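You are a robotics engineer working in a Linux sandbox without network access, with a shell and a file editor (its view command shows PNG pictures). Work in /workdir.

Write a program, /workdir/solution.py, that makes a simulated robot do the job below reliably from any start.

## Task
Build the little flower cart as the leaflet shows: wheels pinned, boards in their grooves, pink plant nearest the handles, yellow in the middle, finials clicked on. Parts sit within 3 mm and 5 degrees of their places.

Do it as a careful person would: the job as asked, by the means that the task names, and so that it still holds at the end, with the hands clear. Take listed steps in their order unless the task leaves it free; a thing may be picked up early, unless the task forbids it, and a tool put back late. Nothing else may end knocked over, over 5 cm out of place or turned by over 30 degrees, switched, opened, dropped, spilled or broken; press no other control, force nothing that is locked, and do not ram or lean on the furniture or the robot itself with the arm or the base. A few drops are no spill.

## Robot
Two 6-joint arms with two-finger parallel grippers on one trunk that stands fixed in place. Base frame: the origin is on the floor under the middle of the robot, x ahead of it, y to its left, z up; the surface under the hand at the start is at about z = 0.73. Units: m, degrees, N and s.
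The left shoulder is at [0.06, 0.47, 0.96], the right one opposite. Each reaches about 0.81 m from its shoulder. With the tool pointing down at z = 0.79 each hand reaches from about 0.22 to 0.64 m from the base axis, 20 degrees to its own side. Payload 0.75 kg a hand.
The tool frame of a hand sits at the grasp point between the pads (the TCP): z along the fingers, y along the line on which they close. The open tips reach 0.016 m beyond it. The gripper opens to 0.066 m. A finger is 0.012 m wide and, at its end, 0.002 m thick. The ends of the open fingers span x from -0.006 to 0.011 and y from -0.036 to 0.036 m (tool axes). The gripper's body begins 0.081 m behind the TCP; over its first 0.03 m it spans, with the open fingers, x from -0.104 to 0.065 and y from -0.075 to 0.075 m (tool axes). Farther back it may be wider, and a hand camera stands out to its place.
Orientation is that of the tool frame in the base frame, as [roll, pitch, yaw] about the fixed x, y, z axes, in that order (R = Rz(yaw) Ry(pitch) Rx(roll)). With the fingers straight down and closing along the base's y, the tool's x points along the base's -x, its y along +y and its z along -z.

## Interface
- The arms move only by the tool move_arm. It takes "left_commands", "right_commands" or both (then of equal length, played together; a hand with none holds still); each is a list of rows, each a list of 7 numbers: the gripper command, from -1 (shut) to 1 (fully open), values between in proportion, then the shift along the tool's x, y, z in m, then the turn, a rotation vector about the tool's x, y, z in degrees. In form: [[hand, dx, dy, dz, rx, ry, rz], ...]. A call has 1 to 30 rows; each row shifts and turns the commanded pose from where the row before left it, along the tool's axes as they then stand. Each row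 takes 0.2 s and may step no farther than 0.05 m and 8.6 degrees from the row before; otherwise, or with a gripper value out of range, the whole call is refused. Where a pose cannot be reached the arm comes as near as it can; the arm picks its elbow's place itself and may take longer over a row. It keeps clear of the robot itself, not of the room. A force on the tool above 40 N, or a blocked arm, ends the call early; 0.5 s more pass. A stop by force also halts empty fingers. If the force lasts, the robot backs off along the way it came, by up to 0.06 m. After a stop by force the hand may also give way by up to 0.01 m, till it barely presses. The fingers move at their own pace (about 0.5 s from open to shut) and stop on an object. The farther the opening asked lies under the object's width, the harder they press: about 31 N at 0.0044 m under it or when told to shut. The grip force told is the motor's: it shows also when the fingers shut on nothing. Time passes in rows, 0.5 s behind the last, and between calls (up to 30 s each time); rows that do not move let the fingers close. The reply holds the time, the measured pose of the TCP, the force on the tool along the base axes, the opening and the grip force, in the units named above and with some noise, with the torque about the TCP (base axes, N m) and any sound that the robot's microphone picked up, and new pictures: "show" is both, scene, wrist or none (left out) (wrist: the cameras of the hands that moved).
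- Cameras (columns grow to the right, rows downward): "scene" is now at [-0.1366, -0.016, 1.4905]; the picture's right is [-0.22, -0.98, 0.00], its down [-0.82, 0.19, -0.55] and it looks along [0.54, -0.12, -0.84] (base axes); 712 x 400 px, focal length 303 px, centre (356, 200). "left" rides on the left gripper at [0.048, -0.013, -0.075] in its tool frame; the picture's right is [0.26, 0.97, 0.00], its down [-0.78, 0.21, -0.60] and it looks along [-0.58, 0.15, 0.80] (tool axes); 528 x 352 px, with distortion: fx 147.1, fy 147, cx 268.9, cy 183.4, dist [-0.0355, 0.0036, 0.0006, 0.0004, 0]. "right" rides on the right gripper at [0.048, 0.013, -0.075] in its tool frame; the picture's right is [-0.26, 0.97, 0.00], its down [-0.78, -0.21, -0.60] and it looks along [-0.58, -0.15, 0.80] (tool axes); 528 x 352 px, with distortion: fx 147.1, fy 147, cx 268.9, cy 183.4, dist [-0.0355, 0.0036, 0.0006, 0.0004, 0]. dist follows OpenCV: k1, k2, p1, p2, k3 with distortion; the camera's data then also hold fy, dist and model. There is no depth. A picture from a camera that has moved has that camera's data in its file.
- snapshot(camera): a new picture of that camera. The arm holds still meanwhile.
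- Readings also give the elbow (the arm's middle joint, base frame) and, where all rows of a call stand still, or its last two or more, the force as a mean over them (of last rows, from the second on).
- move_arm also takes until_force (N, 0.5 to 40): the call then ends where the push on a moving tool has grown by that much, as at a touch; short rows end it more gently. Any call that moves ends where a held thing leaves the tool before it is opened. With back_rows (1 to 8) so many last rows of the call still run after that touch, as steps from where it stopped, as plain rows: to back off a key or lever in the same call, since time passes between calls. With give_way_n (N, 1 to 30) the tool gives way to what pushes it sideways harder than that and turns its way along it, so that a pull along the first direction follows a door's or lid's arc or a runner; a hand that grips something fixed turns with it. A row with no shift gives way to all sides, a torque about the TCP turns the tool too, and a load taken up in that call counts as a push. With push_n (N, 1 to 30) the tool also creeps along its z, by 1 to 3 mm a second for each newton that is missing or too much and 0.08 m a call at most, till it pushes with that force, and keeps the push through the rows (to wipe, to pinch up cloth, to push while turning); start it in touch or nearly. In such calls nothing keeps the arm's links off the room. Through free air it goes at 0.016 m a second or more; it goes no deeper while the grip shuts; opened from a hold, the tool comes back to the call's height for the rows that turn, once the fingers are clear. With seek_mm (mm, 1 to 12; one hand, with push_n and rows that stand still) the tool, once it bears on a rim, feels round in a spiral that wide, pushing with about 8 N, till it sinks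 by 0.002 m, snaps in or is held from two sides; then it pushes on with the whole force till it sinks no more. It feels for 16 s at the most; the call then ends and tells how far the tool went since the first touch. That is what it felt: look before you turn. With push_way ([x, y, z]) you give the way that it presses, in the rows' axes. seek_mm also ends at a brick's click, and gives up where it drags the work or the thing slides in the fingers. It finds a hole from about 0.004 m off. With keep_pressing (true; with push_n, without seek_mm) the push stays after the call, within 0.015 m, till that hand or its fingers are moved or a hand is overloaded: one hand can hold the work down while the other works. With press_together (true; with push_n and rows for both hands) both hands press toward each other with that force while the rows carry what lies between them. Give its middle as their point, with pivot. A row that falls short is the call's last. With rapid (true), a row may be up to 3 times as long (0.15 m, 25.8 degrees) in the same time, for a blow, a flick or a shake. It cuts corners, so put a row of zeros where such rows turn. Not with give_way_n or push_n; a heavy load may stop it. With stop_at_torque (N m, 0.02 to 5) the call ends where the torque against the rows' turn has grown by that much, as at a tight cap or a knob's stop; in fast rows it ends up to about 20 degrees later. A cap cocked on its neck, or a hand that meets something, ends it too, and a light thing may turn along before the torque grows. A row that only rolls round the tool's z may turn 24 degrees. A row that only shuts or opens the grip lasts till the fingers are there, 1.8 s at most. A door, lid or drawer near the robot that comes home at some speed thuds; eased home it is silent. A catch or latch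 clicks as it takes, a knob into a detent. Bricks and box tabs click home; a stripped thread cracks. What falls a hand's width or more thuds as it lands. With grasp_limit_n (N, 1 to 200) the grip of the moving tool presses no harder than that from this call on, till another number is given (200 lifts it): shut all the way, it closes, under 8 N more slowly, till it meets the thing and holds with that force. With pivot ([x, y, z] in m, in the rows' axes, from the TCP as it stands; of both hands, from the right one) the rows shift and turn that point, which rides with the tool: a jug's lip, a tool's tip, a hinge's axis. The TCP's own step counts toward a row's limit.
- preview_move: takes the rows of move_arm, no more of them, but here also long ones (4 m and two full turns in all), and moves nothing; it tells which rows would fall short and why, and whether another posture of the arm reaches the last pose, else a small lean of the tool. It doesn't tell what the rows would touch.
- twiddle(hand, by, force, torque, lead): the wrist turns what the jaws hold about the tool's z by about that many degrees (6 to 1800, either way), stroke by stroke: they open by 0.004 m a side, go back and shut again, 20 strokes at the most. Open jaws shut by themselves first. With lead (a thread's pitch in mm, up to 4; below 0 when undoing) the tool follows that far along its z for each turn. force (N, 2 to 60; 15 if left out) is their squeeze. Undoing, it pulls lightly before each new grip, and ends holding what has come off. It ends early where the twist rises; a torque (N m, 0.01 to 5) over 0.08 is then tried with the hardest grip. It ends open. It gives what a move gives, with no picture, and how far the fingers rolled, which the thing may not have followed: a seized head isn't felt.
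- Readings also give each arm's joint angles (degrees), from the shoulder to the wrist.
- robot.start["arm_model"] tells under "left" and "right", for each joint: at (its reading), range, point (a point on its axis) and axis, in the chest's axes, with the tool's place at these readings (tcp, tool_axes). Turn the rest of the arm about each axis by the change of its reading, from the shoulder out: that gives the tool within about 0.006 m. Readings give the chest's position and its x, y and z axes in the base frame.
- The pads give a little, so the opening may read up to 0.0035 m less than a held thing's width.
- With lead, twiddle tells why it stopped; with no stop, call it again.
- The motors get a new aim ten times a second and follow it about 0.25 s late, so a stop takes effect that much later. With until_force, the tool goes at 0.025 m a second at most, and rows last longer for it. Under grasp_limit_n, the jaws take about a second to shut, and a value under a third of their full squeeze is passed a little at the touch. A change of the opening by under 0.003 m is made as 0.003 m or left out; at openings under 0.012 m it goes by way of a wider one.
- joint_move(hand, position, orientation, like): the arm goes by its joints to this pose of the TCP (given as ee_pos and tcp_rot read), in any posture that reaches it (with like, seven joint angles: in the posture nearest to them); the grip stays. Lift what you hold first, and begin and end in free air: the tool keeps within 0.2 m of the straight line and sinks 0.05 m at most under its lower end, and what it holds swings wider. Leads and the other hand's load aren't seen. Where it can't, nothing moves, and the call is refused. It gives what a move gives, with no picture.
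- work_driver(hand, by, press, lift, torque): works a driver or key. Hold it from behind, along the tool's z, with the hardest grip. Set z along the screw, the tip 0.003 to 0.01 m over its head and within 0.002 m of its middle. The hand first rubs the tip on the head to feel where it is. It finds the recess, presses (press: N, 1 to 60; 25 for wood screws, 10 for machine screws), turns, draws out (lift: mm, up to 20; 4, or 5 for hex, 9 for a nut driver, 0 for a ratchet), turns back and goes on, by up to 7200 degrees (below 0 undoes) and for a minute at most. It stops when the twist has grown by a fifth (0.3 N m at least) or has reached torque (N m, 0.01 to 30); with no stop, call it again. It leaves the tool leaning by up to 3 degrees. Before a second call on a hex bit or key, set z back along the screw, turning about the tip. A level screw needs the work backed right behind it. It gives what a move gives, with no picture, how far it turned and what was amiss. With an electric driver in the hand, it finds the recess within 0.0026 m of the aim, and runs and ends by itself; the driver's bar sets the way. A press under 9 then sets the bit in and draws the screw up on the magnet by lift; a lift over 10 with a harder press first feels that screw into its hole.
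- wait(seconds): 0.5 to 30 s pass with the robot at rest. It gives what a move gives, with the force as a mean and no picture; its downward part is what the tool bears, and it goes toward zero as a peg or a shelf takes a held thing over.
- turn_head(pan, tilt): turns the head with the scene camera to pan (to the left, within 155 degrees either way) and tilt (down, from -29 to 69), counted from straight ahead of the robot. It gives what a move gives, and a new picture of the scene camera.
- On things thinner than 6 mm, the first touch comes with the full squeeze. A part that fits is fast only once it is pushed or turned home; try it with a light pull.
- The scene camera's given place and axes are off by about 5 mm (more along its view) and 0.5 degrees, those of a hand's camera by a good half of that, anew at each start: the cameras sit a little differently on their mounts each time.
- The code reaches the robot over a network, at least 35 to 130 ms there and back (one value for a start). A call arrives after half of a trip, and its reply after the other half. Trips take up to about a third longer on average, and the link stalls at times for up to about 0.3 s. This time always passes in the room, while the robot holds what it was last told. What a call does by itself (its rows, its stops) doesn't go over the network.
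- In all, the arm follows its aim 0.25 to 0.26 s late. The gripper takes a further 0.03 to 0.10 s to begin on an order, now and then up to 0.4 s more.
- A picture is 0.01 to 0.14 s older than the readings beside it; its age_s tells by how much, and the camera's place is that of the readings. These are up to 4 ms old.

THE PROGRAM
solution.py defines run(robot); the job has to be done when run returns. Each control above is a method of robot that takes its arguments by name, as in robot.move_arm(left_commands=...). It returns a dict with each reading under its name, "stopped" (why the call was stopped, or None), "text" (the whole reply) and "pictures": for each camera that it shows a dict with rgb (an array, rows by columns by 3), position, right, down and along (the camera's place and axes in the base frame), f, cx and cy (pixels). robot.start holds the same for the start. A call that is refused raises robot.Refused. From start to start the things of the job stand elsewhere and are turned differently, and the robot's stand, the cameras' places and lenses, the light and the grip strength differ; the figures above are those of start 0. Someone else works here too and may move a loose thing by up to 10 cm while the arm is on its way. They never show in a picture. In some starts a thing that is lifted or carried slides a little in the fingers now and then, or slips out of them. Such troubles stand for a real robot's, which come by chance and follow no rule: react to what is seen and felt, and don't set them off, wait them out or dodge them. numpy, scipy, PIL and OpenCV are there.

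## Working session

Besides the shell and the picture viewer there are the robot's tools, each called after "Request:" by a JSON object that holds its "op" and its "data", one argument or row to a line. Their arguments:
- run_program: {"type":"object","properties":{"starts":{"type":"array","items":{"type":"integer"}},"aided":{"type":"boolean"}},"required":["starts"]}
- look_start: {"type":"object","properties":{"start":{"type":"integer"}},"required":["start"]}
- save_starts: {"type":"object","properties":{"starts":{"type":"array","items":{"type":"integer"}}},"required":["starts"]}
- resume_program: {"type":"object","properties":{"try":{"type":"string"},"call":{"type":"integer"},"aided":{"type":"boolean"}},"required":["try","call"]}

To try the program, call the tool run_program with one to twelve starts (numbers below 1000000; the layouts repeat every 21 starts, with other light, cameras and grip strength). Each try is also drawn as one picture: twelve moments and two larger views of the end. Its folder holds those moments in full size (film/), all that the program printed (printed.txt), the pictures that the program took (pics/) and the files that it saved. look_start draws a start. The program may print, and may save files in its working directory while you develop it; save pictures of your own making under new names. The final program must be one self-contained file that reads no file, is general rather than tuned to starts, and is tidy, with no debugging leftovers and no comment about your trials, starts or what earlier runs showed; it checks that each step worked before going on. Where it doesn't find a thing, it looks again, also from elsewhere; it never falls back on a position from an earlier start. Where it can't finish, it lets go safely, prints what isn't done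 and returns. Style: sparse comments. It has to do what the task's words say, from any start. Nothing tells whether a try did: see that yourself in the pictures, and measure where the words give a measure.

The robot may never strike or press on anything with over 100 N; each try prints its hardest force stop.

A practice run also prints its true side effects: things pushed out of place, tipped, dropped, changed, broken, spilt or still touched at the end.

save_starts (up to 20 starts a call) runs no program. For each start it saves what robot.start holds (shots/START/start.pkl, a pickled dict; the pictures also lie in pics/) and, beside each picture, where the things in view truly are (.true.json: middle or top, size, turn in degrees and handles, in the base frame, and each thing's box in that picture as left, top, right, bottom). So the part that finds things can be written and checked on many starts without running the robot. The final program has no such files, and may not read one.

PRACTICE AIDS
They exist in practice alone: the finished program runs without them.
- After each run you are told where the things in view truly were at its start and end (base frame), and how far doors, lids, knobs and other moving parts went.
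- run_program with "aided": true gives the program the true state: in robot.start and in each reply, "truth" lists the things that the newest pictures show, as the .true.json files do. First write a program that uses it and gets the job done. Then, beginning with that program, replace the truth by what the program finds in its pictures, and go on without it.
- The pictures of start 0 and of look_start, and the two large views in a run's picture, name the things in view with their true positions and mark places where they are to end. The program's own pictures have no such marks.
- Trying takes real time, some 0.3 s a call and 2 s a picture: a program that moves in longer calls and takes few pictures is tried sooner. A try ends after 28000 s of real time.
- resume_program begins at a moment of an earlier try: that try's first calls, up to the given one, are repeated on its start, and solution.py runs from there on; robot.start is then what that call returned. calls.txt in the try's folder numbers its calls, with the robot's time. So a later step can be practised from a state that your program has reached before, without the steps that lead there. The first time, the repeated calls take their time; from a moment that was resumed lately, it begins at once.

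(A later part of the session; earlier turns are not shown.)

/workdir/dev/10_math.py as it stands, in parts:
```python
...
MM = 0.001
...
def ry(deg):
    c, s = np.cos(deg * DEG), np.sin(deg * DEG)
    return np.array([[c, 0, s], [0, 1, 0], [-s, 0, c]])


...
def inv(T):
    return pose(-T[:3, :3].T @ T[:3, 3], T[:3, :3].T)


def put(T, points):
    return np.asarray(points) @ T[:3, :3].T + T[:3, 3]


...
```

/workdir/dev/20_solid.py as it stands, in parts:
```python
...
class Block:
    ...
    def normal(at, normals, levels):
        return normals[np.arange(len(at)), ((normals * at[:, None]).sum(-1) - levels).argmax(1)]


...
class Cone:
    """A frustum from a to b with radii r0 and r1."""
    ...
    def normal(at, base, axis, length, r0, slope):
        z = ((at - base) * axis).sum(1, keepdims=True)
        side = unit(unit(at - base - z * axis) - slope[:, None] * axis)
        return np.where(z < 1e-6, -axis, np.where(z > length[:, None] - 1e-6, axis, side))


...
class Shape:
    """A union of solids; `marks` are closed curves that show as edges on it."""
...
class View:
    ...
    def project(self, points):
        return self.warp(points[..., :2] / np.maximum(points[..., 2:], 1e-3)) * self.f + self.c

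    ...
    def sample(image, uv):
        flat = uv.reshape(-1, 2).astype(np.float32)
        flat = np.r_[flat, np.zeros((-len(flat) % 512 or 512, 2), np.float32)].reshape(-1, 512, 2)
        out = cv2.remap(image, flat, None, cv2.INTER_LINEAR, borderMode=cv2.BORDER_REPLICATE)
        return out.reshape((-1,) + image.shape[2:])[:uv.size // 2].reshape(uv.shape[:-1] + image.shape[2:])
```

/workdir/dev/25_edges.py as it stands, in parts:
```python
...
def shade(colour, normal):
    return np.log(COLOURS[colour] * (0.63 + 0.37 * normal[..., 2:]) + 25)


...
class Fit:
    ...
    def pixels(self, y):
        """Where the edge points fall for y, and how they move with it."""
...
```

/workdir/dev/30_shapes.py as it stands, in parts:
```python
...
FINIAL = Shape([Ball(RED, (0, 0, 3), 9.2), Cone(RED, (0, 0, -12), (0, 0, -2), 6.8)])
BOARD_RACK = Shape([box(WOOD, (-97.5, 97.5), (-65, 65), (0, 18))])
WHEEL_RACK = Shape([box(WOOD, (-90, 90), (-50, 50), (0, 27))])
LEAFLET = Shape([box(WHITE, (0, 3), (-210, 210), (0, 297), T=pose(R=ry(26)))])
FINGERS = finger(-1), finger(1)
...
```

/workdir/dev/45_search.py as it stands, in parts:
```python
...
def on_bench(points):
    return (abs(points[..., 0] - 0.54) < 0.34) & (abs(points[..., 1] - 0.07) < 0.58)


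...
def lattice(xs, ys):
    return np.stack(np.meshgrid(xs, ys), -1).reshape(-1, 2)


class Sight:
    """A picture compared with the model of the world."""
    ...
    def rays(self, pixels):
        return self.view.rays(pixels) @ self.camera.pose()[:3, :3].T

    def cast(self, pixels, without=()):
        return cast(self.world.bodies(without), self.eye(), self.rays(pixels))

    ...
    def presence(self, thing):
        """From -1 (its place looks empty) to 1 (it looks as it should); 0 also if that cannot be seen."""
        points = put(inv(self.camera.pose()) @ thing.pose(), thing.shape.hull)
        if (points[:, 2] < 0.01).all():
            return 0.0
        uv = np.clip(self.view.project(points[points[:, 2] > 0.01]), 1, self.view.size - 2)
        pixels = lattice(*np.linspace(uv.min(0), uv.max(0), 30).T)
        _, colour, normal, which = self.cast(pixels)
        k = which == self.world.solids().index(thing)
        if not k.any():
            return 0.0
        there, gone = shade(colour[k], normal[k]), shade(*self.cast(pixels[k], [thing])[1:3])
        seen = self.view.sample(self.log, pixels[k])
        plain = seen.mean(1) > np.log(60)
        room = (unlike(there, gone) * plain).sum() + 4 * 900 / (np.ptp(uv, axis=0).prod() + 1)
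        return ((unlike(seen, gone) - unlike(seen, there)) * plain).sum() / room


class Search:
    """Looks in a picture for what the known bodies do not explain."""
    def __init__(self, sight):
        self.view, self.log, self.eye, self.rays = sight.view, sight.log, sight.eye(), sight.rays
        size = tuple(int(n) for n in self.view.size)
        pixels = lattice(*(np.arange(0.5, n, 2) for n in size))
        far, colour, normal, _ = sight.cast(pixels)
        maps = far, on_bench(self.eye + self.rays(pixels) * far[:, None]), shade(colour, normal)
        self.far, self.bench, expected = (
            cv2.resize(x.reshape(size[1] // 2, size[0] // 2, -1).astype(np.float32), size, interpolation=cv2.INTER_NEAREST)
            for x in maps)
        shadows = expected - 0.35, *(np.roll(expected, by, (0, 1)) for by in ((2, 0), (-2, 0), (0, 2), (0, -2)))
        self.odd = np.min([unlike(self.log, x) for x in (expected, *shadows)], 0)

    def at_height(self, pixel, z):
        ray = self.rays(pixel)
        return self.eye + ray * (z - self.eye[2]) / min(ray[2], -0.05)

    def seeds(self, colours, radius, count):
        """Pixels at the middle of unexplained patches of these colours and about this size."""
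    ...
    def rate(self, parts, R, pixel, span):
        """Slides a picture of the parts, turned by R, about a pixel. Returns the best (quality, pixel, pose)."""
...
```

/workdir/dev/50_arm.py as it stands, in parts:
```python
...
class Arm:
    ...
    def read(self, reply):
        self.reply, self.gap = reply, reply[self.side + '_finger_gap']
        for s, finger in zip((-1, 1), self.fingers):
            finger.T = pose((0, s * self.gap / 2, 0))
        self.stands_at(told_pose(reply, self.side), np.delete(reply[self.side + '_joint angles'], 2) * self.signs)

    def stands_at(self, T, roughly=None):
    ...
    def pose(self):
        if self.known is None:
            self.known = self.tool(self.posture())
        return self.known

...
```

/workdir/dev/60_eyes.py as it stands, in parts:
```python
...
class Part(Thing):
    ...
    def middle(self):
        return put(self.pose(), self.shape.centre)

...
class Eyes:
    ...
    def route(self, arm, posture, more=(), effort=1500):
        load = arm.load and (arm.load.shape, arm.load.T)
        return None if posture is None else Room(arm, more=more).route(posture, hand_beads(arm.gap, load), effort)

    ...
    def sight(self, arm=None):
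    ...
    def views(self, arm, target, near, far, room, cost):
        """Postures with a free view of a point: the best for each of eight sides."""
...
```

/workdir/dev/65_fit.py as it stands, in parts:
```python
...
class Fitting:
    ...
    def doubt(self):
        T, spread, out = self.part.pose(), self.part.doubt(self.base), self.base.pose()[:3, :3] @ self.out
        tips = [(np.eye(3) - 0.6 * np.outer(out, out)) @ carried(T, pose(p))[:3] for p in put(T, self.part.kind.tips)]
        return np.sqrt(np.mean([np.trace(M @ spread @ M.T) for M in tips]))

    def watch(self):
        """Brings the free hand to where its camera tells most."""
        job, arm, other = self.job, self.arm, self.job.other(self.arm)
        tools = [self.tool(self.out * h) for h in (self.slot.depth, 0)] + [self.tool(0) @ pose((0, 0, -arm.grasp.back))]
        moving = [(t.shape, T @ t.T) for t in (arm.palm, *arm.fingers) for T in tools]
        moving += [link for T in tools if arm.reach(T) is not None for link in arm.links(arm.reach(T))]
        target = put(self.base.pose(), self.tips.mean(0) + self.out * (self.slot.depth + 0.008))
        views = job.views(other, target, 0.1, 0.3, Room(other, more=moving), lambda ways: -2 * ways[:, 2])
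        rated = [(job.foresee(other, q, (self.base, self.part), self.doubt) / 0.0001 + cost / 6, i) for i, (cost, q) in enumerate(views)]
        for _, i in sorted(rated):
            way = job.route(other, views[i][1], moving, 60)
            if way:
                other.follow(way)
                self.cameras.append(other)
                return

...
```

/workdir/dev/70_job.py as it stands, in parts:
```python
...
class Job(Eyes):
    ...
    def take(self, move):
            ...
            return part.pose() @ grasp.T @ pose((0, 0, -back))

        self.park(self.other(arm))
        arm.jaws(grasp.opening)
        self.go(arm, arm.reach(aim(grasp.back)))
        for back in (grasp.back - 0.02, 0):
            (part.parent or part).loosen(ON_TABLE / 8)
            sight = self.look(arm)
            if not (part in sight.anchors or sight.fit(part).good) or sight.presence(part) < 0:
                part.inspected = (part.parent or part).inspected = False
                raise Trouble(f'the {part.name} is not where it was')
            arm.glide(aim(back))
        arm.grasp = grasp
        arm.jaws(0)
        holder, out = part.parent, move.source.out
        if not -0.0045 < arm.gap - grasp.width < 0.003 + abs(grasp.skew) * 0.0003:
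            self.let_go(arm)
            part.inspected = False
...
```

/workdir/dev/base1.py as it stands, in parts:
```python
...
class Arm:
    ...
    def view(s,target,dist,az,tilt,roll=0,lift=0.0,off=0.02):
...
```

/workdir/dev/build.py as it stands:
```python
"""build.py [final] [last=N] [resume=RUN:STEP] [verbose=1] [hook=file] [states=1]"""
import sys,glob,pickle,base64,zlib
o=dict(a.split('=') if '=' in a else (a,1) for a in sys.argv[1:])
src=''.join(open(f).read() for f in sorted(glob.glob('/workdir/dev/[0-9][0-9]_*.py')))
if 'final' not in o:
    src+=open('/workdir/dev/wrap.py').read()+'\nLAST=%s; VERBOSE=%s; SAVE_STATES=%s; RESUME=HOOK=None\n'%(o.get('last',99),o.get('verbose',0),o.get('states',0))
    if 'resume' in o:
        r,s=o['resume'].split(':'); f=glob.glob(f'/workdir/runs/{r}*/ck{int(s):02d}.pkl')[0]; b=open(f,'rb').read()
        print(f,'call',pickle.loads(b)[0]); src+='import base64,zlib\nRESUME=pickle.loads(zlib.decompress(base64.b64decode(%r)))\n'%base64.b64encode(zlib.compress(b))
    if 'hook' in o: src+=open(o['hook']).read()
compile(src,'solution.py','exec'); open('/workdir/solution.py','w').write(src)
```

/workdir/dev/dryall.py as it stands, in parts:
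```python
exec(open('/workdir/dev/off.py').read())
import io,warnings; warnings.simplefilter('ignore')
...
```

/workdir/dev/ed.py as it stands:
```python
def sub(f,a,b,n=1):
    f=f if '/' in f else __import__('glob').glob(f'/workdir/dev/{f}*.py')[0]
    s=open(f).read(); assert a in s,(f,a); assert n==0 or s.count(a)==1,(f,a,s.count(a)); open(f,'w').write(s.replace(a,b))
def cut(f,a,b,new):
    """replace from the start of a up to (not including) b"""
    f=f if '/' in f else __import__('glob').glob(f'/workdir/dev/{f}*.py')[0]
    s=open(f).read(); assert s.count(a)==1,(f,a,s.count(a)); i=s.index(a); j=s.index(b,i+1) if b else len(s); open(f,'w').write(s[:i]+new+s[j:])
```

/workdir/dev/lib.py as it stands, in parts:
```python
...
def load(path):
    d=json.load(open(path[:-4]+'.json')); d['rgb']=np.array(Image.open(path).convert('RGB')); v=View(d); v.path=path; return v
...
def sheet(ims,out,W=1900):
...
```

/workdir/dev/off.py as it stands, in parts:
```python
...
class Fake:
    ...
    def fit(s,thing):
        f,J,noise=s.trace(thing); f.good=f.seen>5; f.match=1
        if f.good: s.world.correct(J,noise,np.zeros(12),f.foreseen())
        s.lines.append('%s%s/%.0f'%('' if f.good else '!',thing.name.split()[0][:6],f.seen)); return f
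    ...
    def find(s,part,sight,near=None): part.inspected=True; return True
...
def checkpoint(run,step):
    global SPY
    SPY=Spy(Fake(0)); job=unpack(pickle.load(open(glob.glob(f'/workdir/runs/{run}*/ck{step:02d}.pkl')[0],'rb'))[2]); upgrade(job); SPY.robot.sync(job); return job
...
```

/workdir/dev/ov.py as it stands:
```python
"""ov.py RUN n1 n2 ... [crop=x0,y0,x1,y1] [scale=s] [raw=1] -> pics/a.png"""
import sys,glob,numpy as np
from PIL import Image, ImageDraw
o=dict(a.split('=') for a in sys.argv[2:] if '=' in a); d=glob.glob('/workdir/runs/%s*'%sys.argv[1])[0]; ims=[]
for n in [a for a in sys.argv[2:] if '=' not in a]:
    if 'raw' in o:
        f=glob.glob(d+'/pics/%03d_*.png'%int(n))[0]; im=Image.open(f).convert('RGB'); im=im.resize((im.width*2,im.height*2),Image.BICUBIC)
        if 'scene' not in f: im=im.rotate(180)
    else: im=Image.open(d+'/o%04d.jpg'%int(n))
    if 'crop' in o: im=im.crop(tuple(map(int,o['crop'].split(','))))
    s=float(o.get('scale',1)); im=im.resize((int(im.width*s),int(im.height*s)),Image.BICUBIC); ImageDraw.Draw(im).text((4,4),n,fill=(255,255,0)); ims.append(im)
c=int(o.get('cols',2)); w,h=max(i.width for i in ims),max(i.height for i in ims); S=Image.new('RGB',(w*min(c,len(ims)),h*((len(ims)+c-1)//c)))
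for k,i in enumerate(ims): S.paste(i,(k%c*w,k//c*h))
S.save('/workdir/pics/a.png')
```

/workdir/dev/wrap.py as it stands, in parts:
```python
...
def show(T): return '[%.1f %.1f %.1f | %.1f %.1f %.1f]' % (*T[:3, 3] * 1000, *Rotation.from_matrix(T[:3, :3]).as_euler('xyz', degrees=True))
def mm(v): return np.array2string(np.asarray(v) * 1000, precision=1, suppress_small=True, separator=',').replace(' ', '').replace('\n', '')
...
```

```bash
cd /workdir && python dev/ov.py 023 1130 1174 1143 689 scale=0.9
```

```text
(no output)
```

View /workdir/pics/a.png

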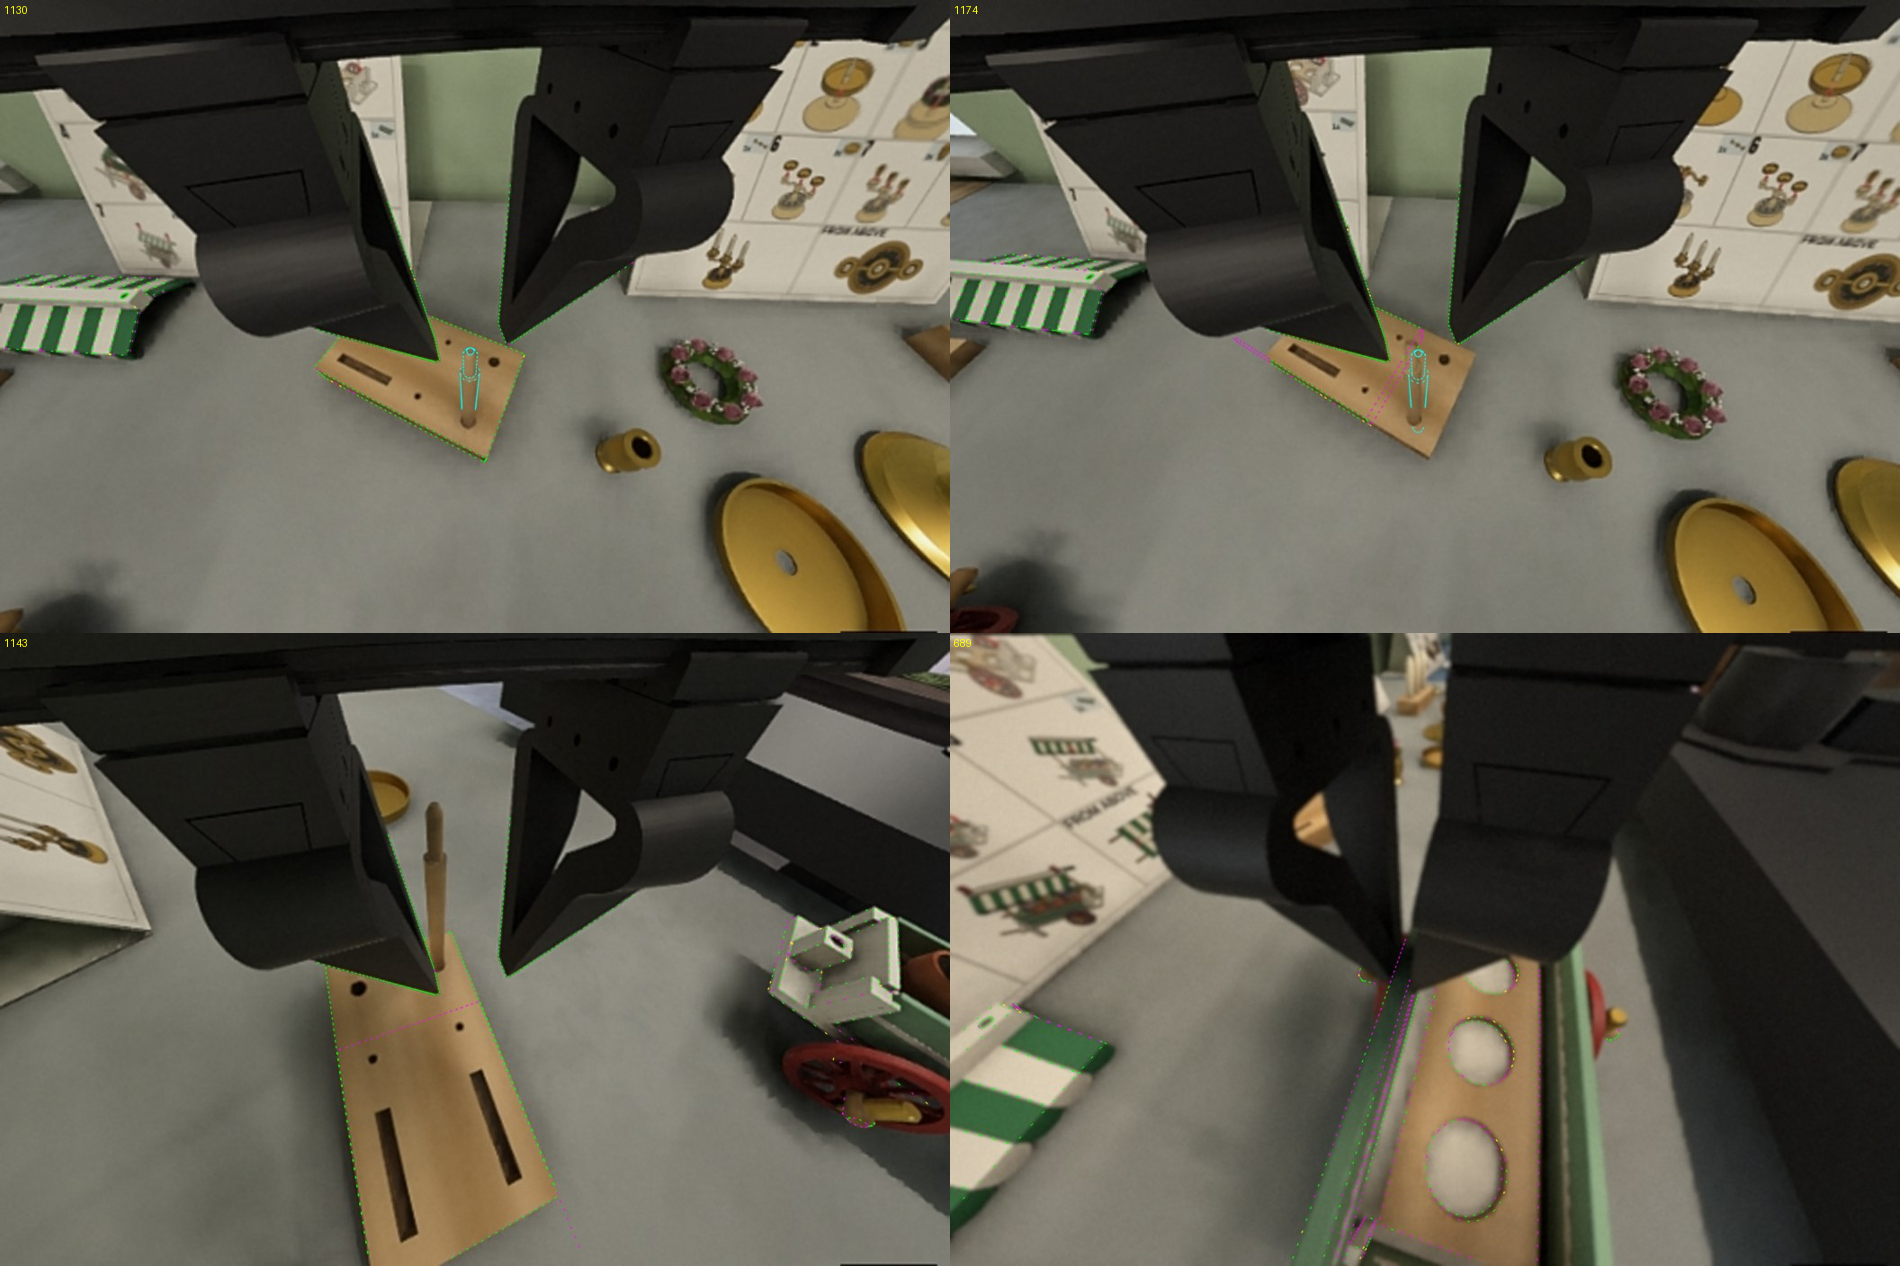

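```bash
cd /workdir && python dev/ov.py 023 865 821 1081 1122 scale=0.9
```

```text
(no output)
```

View /workdir/pics/a.png

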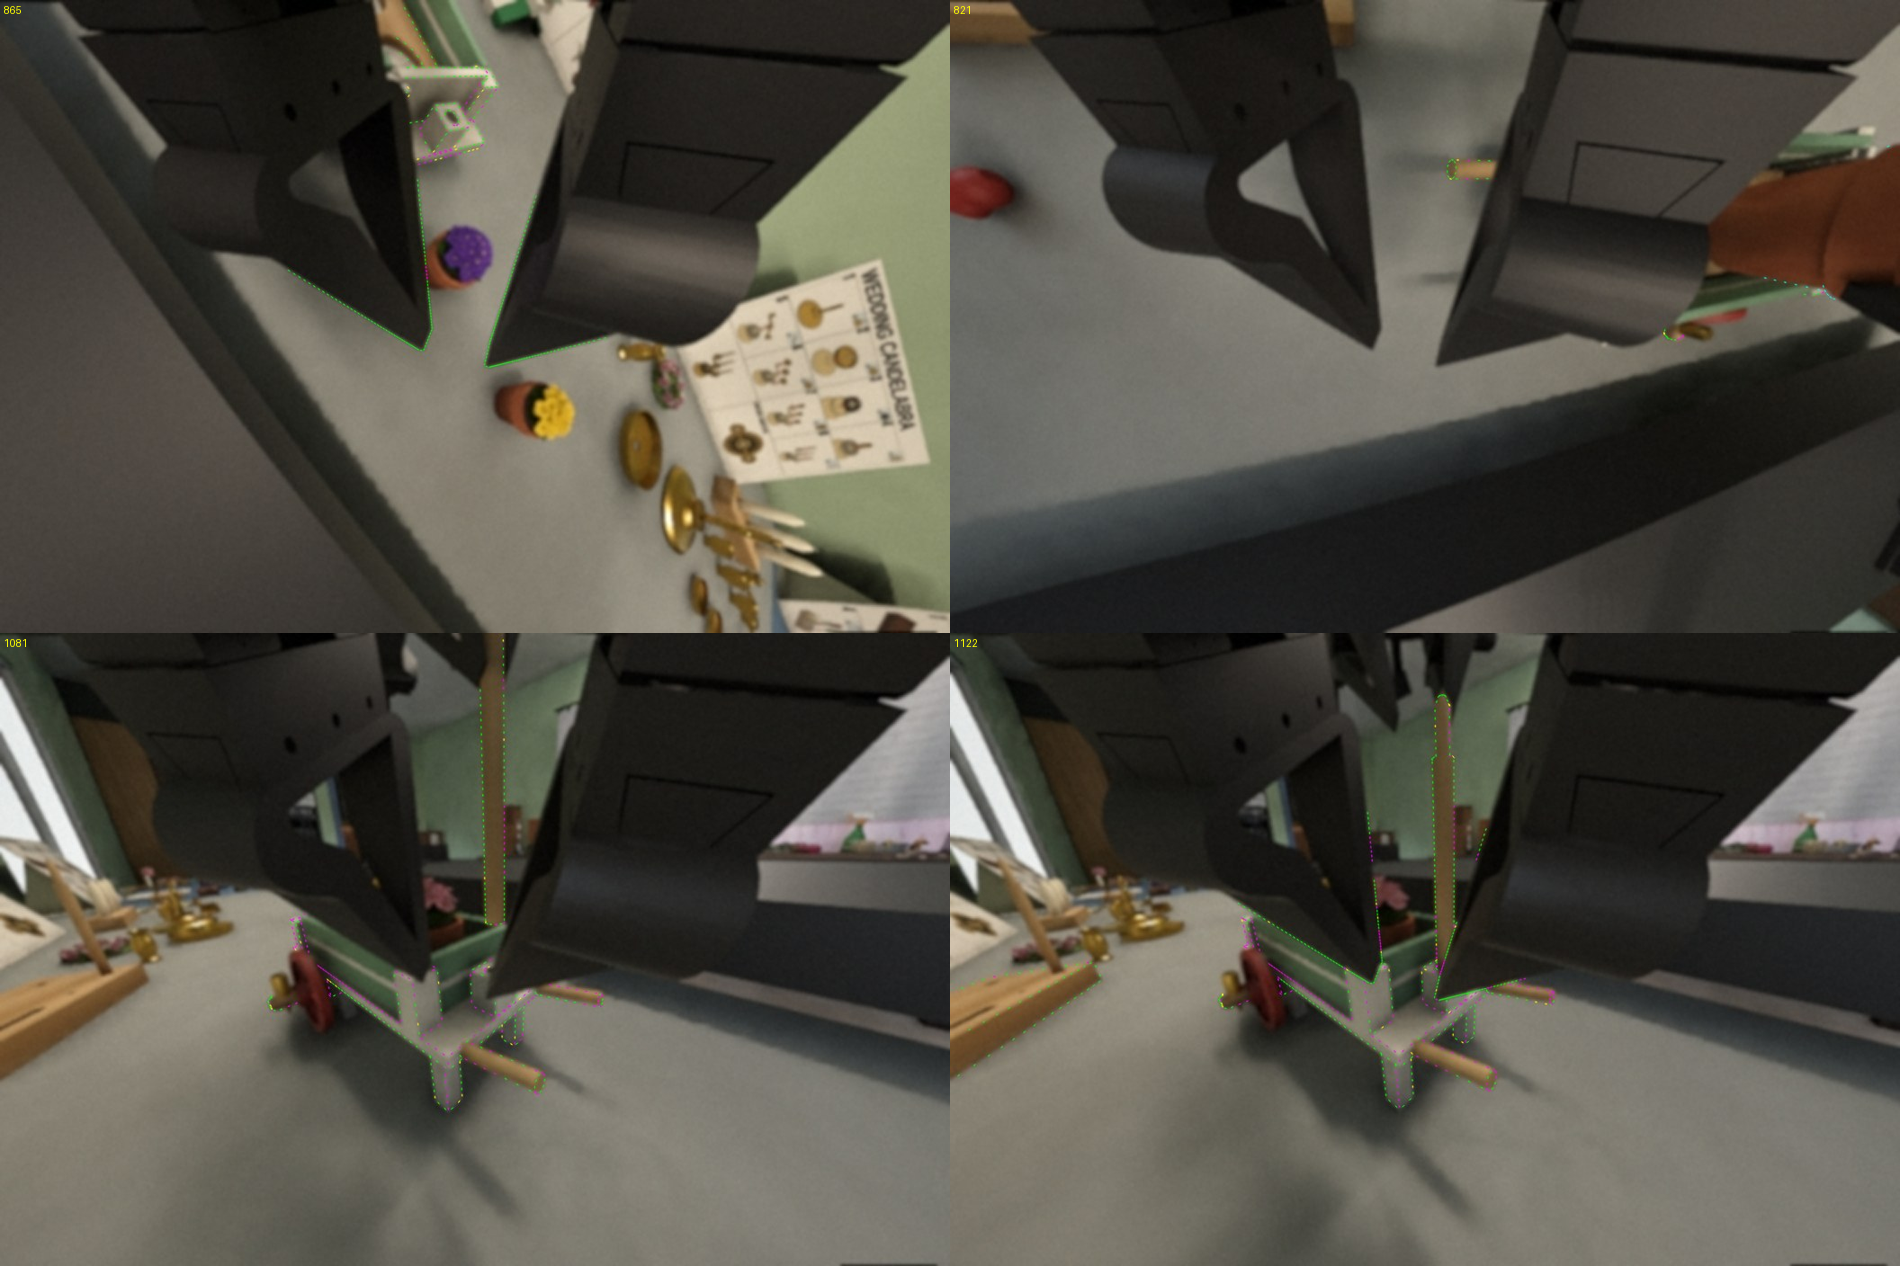

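```bash
cd /workdir && cat >> dev/off.py <<'EOF'
def picture(run,n):
    """the picture behind overlay number n"""
    d=glob.glob(f'/workdir/runs/{run}*')[0]
    os_=sorted(int(f[-8:-4]) for f in glob.glob(d+'/o*.jpg')); ps=sorted(glob.glob(d+'/pics/*.png'),key=lambda f:int(os.path.basename(f).split('_')[0]))
    calls=[l.split() for l in open(d+'/calls.txt')]; snaps=[int(c[0]) for c in calls if c[-1]=='snapshot']
    k=len(snaps)-snaps.index(n); return load(ps[-k])
def sight_at(job,run,n,gap=None):
    v=picture(run,n); name=v.path.split('_')[-1][:-4]
    if name=='scene': s=Sight(job.world,job.head,v)
    else:
        a=job.arms[name=='right']; a.stands_at(v.told@inv(a.mount))
        if gap is not None:
            a.gap=gap
            for sg,f in zip((-1,1),a.fingers): f.T=pose((0,sg*gap/2,0))
        s=Sight(job.world,a.camera,v)
    s.lines=[]; s.Es=[]; s.n=n; return s
EOF
cat > /tmp/c.py <<'EOF'
exec(open('/workdir/dev/off.py').read())
job=checkpoint('023',10)
s=sight_at(job,'023',865); print(s.view.path)
for f in job.arms[0].fingers: s.fit(f)
s.fit(job.cart); print(s.lines)
y=job.parts[3]; print(y.name,show(y.T)); near=y.middle(); y.T=None
S=Search(s)
cols={int(c) for c in y.shape.colour}-{DARK,WHITE}
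for seed in S.seeds(cols,y.shape.radius,10): print(seed,mm(S.at_height(seed,near[2])-near), [round(S.rate([(y.shape,pose())],R,seed,0.5)[0],2) for R in (np.eye(3),ry(79))])
print(S.find([(y.shape,pose())],y.kind.rests,near))
Image.fromarray(np.hstack([(np.exp(s.log)-25).clip(0,255).astype(np.uint8),np.repeat((S.odd*255).clip(0,255).astype(np.uint8)[...,None],3,2),np.repeat((S.hued*255*S.bench).clip(0,255).astype(np.uint8)[...,None],3,2)])[::-1,::-1]).save('pics/a.png')
EOF
python /tmp/c.py
```

```text
/workdir/runs/023_start1/pics/921_left.png
['finger 1.00/55', 'finger 0.96/60', 'chassi 0.89/116~0.6']
yellow plant [319.1 -338.5 730.0 | 0.0 0.0 0.0]
[190. 104.] [60.2,-106.4,0.] [np.float64(-0.38), np.float64(-0.42)]
[]
```

View /workdir/pics/a.png

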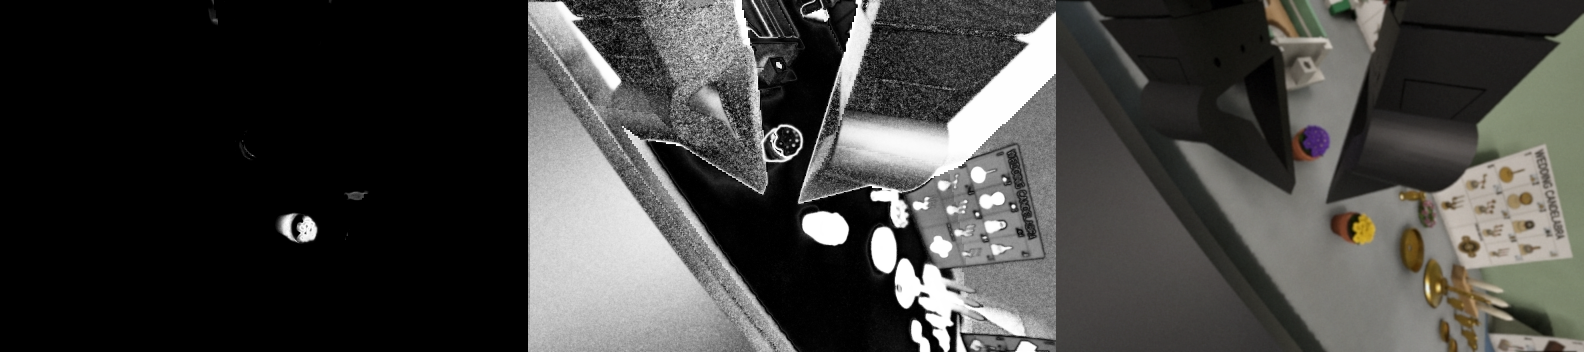

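```bash
cd /workdir && cat > /tmp/c.py <<'EOF'
exec(open('/workdir/dev/off.py').read())
ims=[]
def top(job,s,rack,z,w,h):
    g=lattice(np.arange(-w,w+0.01,0.2),np.arange(h,-h-0.01,-0.2)); P=np.c_[g,np.full(len(g),z)]*MM
    uv=s.view.project(put(inv(s.camera.pose())@rack.pose(),P)); n=int(10*w+1)
    im=s.view.sample(s.view.rgb,uv).reshape(-1,n,3).clip(0,255).astype(np.uint8).copy()
    for x in range(-w,w+1,10): im[:,min((x+w)*5,n-1)]=im[:,min((x+w)*5,n-1)]//2+(np.array((0,0,120)) if x%50 else np.array((120,0,0)))
    for y in range(-h,h+1,10): im[min((h-y)*5,len(im)-1)]=im[min((h-y)*5,len(im)-1)]//2+(np.array((0,0,120)) if y%50 else np.array((120,0,0)))
    return im
job=checkpoint('023',13); s=sight_at(job,'023',1143,0.028)
for t in job.arms[1].fingers+[job.cart,job.racks[0]]: s.fit(t)
print(s.lines); ims.append(top(job,s,job.racks[0],27,100,60))
job=checkpoint('023',8); s=sight_at(job,'023',670,0.024)
for t in job.arms[0].fingers+[job.canopy,job.racks[1]]: s.fit(t)
print(s.lines); ims.append(top(job,s,job.racks[1],18,110,70))
sheet(ims,'pics/a.png',2200)
EOF
python /tmp/c.py
```

```text
['finger 1.00/53', 'finger 1.00/52', 'chassi 0.80/125~1.1', 'wheel 1.00/103~1.3']
['finger 0.96/55', 'finger 0.92/60', 'canopy 0.93/105~1.3', 'board 0.91/91~1.2']
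```

View /workdir/pics/a.png

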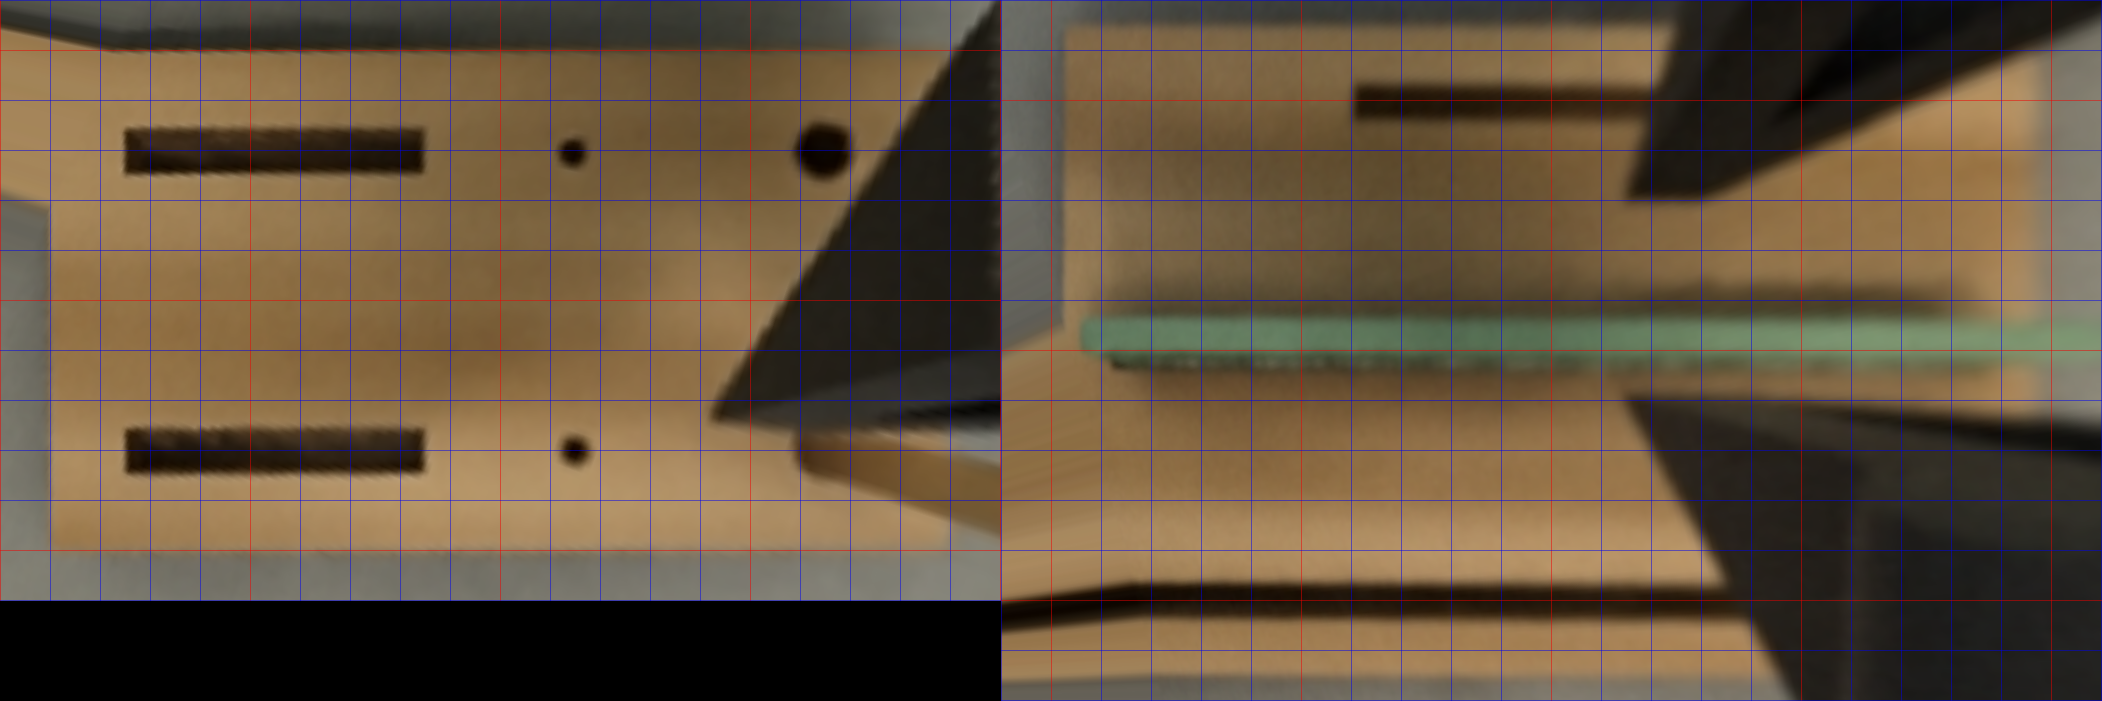

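```bash
cd /workdir && cat > /tmp/e.py <<'EOF'
exec(open('/workdir/dev/ed.py').read())
cut('30','BOARD_RACK = ','LEAFLET =','''BOARD_RACK = Shape([box(WOOD, (-97.5, 97.5), (-65, 65), (0, 18), cuts=[
    box(DARK, (-half, half), (y - 3.5, y + 3.5), (6, 18)) for y, half in ((-50, 87), (0, 87), (50, 39))])])
WHEEL_RACK = Shape([box(WOOD, (-90, 90), (-50, 50), (0, 27), cuts=[hole for y in (-30, 30) for hole in (
    box(DARK, (-75, -15), (y - 4.5, y + 4.5), (6, 27)), Cone(DARK, (15, y, 6), (15, y, 27), 2.8), Cone(DARK, (65, y, 6), (65, y, 27), 5.6))])])
''')
sub('45','''on_bench(self.eye + self.rays(pixels) * far[:, None]), shade(colour, normal)''','''on_bench(self.eye + self.rays(pixels) * far[:, None]) & (colour != BLACK), shade(colour, normal)''')
sub('70','''            if not (part in sight.anchors or sight.fit(part).good) or sight.presence(part) < 0:
''','''            seen = part in sight.anchors or sight.fit(part).good or part.parent in sight.anchors
            if not seen or sight.presence(part) < -0.1:
''')
sub('65','''        for _, i in sorted(rated):
            way = job.route(other, views[i][1], moving, 60)
''','''        for rating, i in sorted(rated):
            helps = rating - views[i][0] / 6 < 0.85 * self.doubt() / 0.0001
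            way = helps and job.route(other, views[i][1], moving, 60)
''')
EOF
python /tmp/e.py; python dev/build.py resume=023:13 last=14 verbose=1
```

```text
/workdir/runs/023_start1/ck13.pkl call 1125
```

Request:
{"op": "resume_program", "data": {
  "try": "023_start1",
  "call": 1125,
  "aided": true
}}

```text
start 1: the program ran to its end; ended at 1701 s after 138 calls; force stops 0; side effects: none; picture: runs/024_start1/film.png
truly, at the start (base frame, m): cart chassis middle [0.512, 0.028, 0.777], turned -90.0 degrees; side board middle [0.473, 0.294, 0.755], turned -88.0 degrees; side board middle [0.523, 0.296, 0.755], turned -88.0 degrees; tail board middle [0.573, 0.298, 0.755], turned -88.0 degrees; cart wheel middle [0.606, -0.206, 0.782], turned -112.0 degrees; canopy pole middle [0.565, -0.308, 0.813], turned -112.0 degrees; cart wheel middle [0.662, -0.229, 0.782], turned -112.0 degrees; canopy pole middle [0.62, -0.331, 0.813], turned -112.0 degrees; striped canopy middle [0.67, 0.185, 0.754], turned -90.0 degrees; pink potted plant middle [0.362, -0.104, 0.766], turned 44.0 degrees; yellow potted plant middle [0.32, -0.336, 0.766], turned 90.0 degrees; purple potted plant middle [0.324, -0.193, 0.766], turned -1.0 degrees; ball finial middle [0.388, 0.384, 0.739], turned 123.0 degrees
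truly, at the end (base frame, m): cart chassis middle [0.346, 0.022, 0.777], turned -88.0 degrees; side board middle [0.305, 0.0, 0.805], turned -89.0 degrees; side board middle [0.389, 0.003, 0.805], turned -88.0 degrees; tail board middle [0.344, 0.091, 0.805], turned 2.0 degrees; cart wheel middle [0.286, -0.041, 0.768], turned -88.0 degrees; canopy pole middle [0.566, -0.308, 0.813], turned -113.0 degrees; cart wheel middle [0.41, -0.037, 0.768], turned -88.0 degrees; linch pin middle [0.429, -0.036, 0.774], turned 82.0 degrees; canopy pole middle [0.344, 0.11, 0.863], turned -40.0 degrees; striped canopy middle [0.67, 0.185, 0.754], turned -90.0 degrees; pink potted plant middle [0.345, 0.054, 0.822], turned 2.0 degrees; yellow potted plant middle [0.348, 0.002, 0.822], turned 111.0 degrees; purple potted plant middle [0.348, -0.052, 0.822], turned 0.0 degrees; ball finial middle [0.388, 0.384, 0.739], turned 123.0 degrees; wheel rack middle [0.619, -0.26, 0.743], turned -113.0 degrees; column sleeve middle [0.545, -0.435, 0.757], turned -90.0 degrees
trouble: the pole is not where it was
trouble: the pole is not where it was
trouble: the pole is not where it was
trouble: the pole is not where it was
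trouble: the pole is not where it was
trouble: the pole is not where it was
trouble: the pole is not where it was
failed in step 13 ):
  File "solution.py", line 2112, in run
    step() if not hasattr(job, 'persist') else job.persist(step)
                                               ~~~~~~~~~~~^^^^^^
  File "solution.py", line 1985, in persist
    raise Trouble('it keeps going wrong')
<run_path>.Trouble: it keeps going wrong
```

```bash
cd /workdir; grep -v glide runs/024*/log.txt | cut -c1-190 | head -20; python dev/ov.py 024 $(ls runs/024*/o*.jpg | head -4 | sed 's/.*o0*//;s/.jpg//') scale=0.7
```

```text
#1125 0s STEP 13 cpu 0
#1125 0s TAKE pole right cost 0.0 g0 skew 0 [563.7 -312.6 736.0 | -0.1 0.1 -113.4] tilt 0 0
  @1130 right: finger 0.98/53 finger 0.99/54 canopy 0.97/183~1.0 wheel 0.93/164~1.3 pole 0.54/32~0.0 (pole -0.22)
#1130 1451s RECOVER the pole is not where it was
  @1138 scene: (wheel 0.71) (board 0.68) (canopy 0.59) (chassi 0.39) (finial 0.33) (finial 0.18)
#1143 1476s find wheel rack [617.9 -265.9 730.0 | 0.0 0.0 -113.4]
  @1143 right: finger 1.00/53 finger 0.99/52 wheel 0.87/230~0.4 chassi 0.83/123~0.9 wheel 0.86/231~0.5 (wheel 0.74)
  @1147 right: finger 1.00/53 finger 0.93/54 wheel 0.90/109~0.3 chassi 0.90/58~0.5 pole 0.84/47~0.2 (pole 0.70)
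#1147 1484s TAKE pole right cost 0.0 g0 skew 0 [564.6 -313.8 735.9 | 0.0 0.1 16.7] tilt 0 0
  @1152 right: finger 1.00/53 finger 0.99/53 canopy 0.98/183~1.1 wheel 0.92/166~0.3 !pole 0.31/31~0.1 (pole -0.20)
#1152 1493s RECOVER the pole is not where it was
  @1160 scene: (wheel 0.70) (board 0.68) (canopy 0.59) (chassi 0.38) (finial 0.30) (finial 0.17)
#1165 1517s find wheel rack [617.9 -266.0 730.0 | 0.0 0.0 -113.4]
  @1165 right: finger 1.00/53 finger 1.00/53 wheel 0.85/230~0.6 chassi 0.77/124~0.6 wheel 0.85/232~1.2 (wheel 0.74)
  @1169 right: finger 1.00/53 finger 0.93/54 wheel 0.90/108~0.3 chassi 0.93/58~1.0 pole 0.91/47~0.3 (pole 0.72)
#1169 1526s TAKE pole right cost 0.0 g0 skew 0 [564.8 -314.0 735.6 | -0.1 -0.0 16.7] tilt 0 0
  @1174 right: finger 0.98/53 finger 0.99/53 canopy 0.97/182~1.4 wheel 0.93/166~0.2 !pole 0.27/31~0.3 (pole -0.19)
#1174 1534s RECOVER the pole is not where it was
  @1183 scene: (wheel 0.70) (board 0.68) (canopy 0.59) (chassi 0.39) (finial 0.34) (finial 0.18)
#1188 1560s find wheel rack [617.9 -266.1 730.0 | 0.0 0.0 -113.4]
```

```bash
cd /workdir && cat > /tmp/e.py <<'EOF'
exec(open('/workdir/dev/ed.py').read())
sub('45','''        there, gone = shade(colour[k], normal[k]), shade(*self.cast(pixels[k], [thing])[1:3])
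        seen = self.view.sample(self.log, pixels[k])
        plain = seen.mean(1) > np.log(60)
''','''        behind = self.cast(pixels[k], [thing])[1:3]
        there, gone, seen = shade(colour[k], normal[k]), shade(*behind), self.view.sample(self.log, pixels[k])
        plain = (seen.mean(1) > np.log(60)) & (colour[k] != behind[0])
''')
EOF
python /tmp/e.py; python dev/build.py resume=023:13 last=14 verbose=1
```

```text
/workdir/runs/023_start1/ck13.pkl call 1125
```

Request:
{"op": "resume_program", "data": {
  "try": "023_start1",
  "call": 1125,
  "aided": true
}}

```text
start 1: the program ran to its end; ended at 1641 s after 156 calls; force stops 0; side effects: none; picture: runs/025_start1/film.png
truly, at the start (base frame, m): cart chassis middle [0.512, 0.028, 0.777], turned -90.0 degrees; side board middle [0.473, 0.294, 0.755], turned -88.0 degrees; side board middle [0.523, 0.296, 0.755], turned -88.0 degrees; tail board middle [0.573, 0.298, 0.755], turned -88.0 degrees; cart wheel middle [0.606, -0.206, 0.782], turned -112.0 degrees; canopy pole middle [0.565, -0.308, 0.813], turned -112.0 degrees; cart wheel middle [0.662, -0.229, 0.782], turned -112.0 degrees; canopy pole middle [0.62, -0.331, 0.813], turned -112.0 degrees; striped canopy middle [0.67, 0.185, 0.754], turned -90.0 degrees; pink potted plant middle [0.362, -0.104, 0.766], turned 44.0 degrees; yellow potted plant middle [0.32, -0.336, 0.766], turned 90.0 degrees; purple potted plant middle [0.324, -0.193, 0.766], turned -1.0 degrees; ball finial middle [0.388, 0.384, 0.739], turned 123.0 degrees
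truly, at the end (base frame, m): cart chassis middle [0.346, 0.022, 0.777], turned -88.0 degrees; side board middle [0.305, 0.0, 0.805], turned -89.0 degrees; side board middle [0.389, 0.003, 0.805], turned -88.0 degrees; tail board middle [0.344, 0.092, 0.805], turned 2.0 degrees; cart wheel middle [0.286, -0.041, 0.768], turned -88.0 degrees; canopy pole middle [0.35, -0.107, 0.863], turned -80.0 degrees; cart wheel middle [0.41, -0.037, 0.768], turned -88.0 degrees; linch pin middle [0.429, -0.036, 0.774], turned 82.0 degrees; canopy pole middle [0.344, 0.11, 0.863], turned -40.0 degrees; striped canopy middle [0.346, 0.001, 0.907], turned -88.0 degrees; pink potted plant middle [0.345, 0.054, 0.822], turned 2.0 degrees; yellow potted plant middle [0.347, 0.002, 0.822], turned 111.0 degrees; purple potted plant middle [0.348, -0.052, 0.822], turned 0.0 degrees; ball finial middle [0.388, 0.384, 0.739], turned 123.0 degrees; flower dish middle [0.475, -0.55, 0.738], turned -90.0 degrees; board rack middle [0.522, 0.296, 0.739], turned -88.0 degrees
ended at step 15
```

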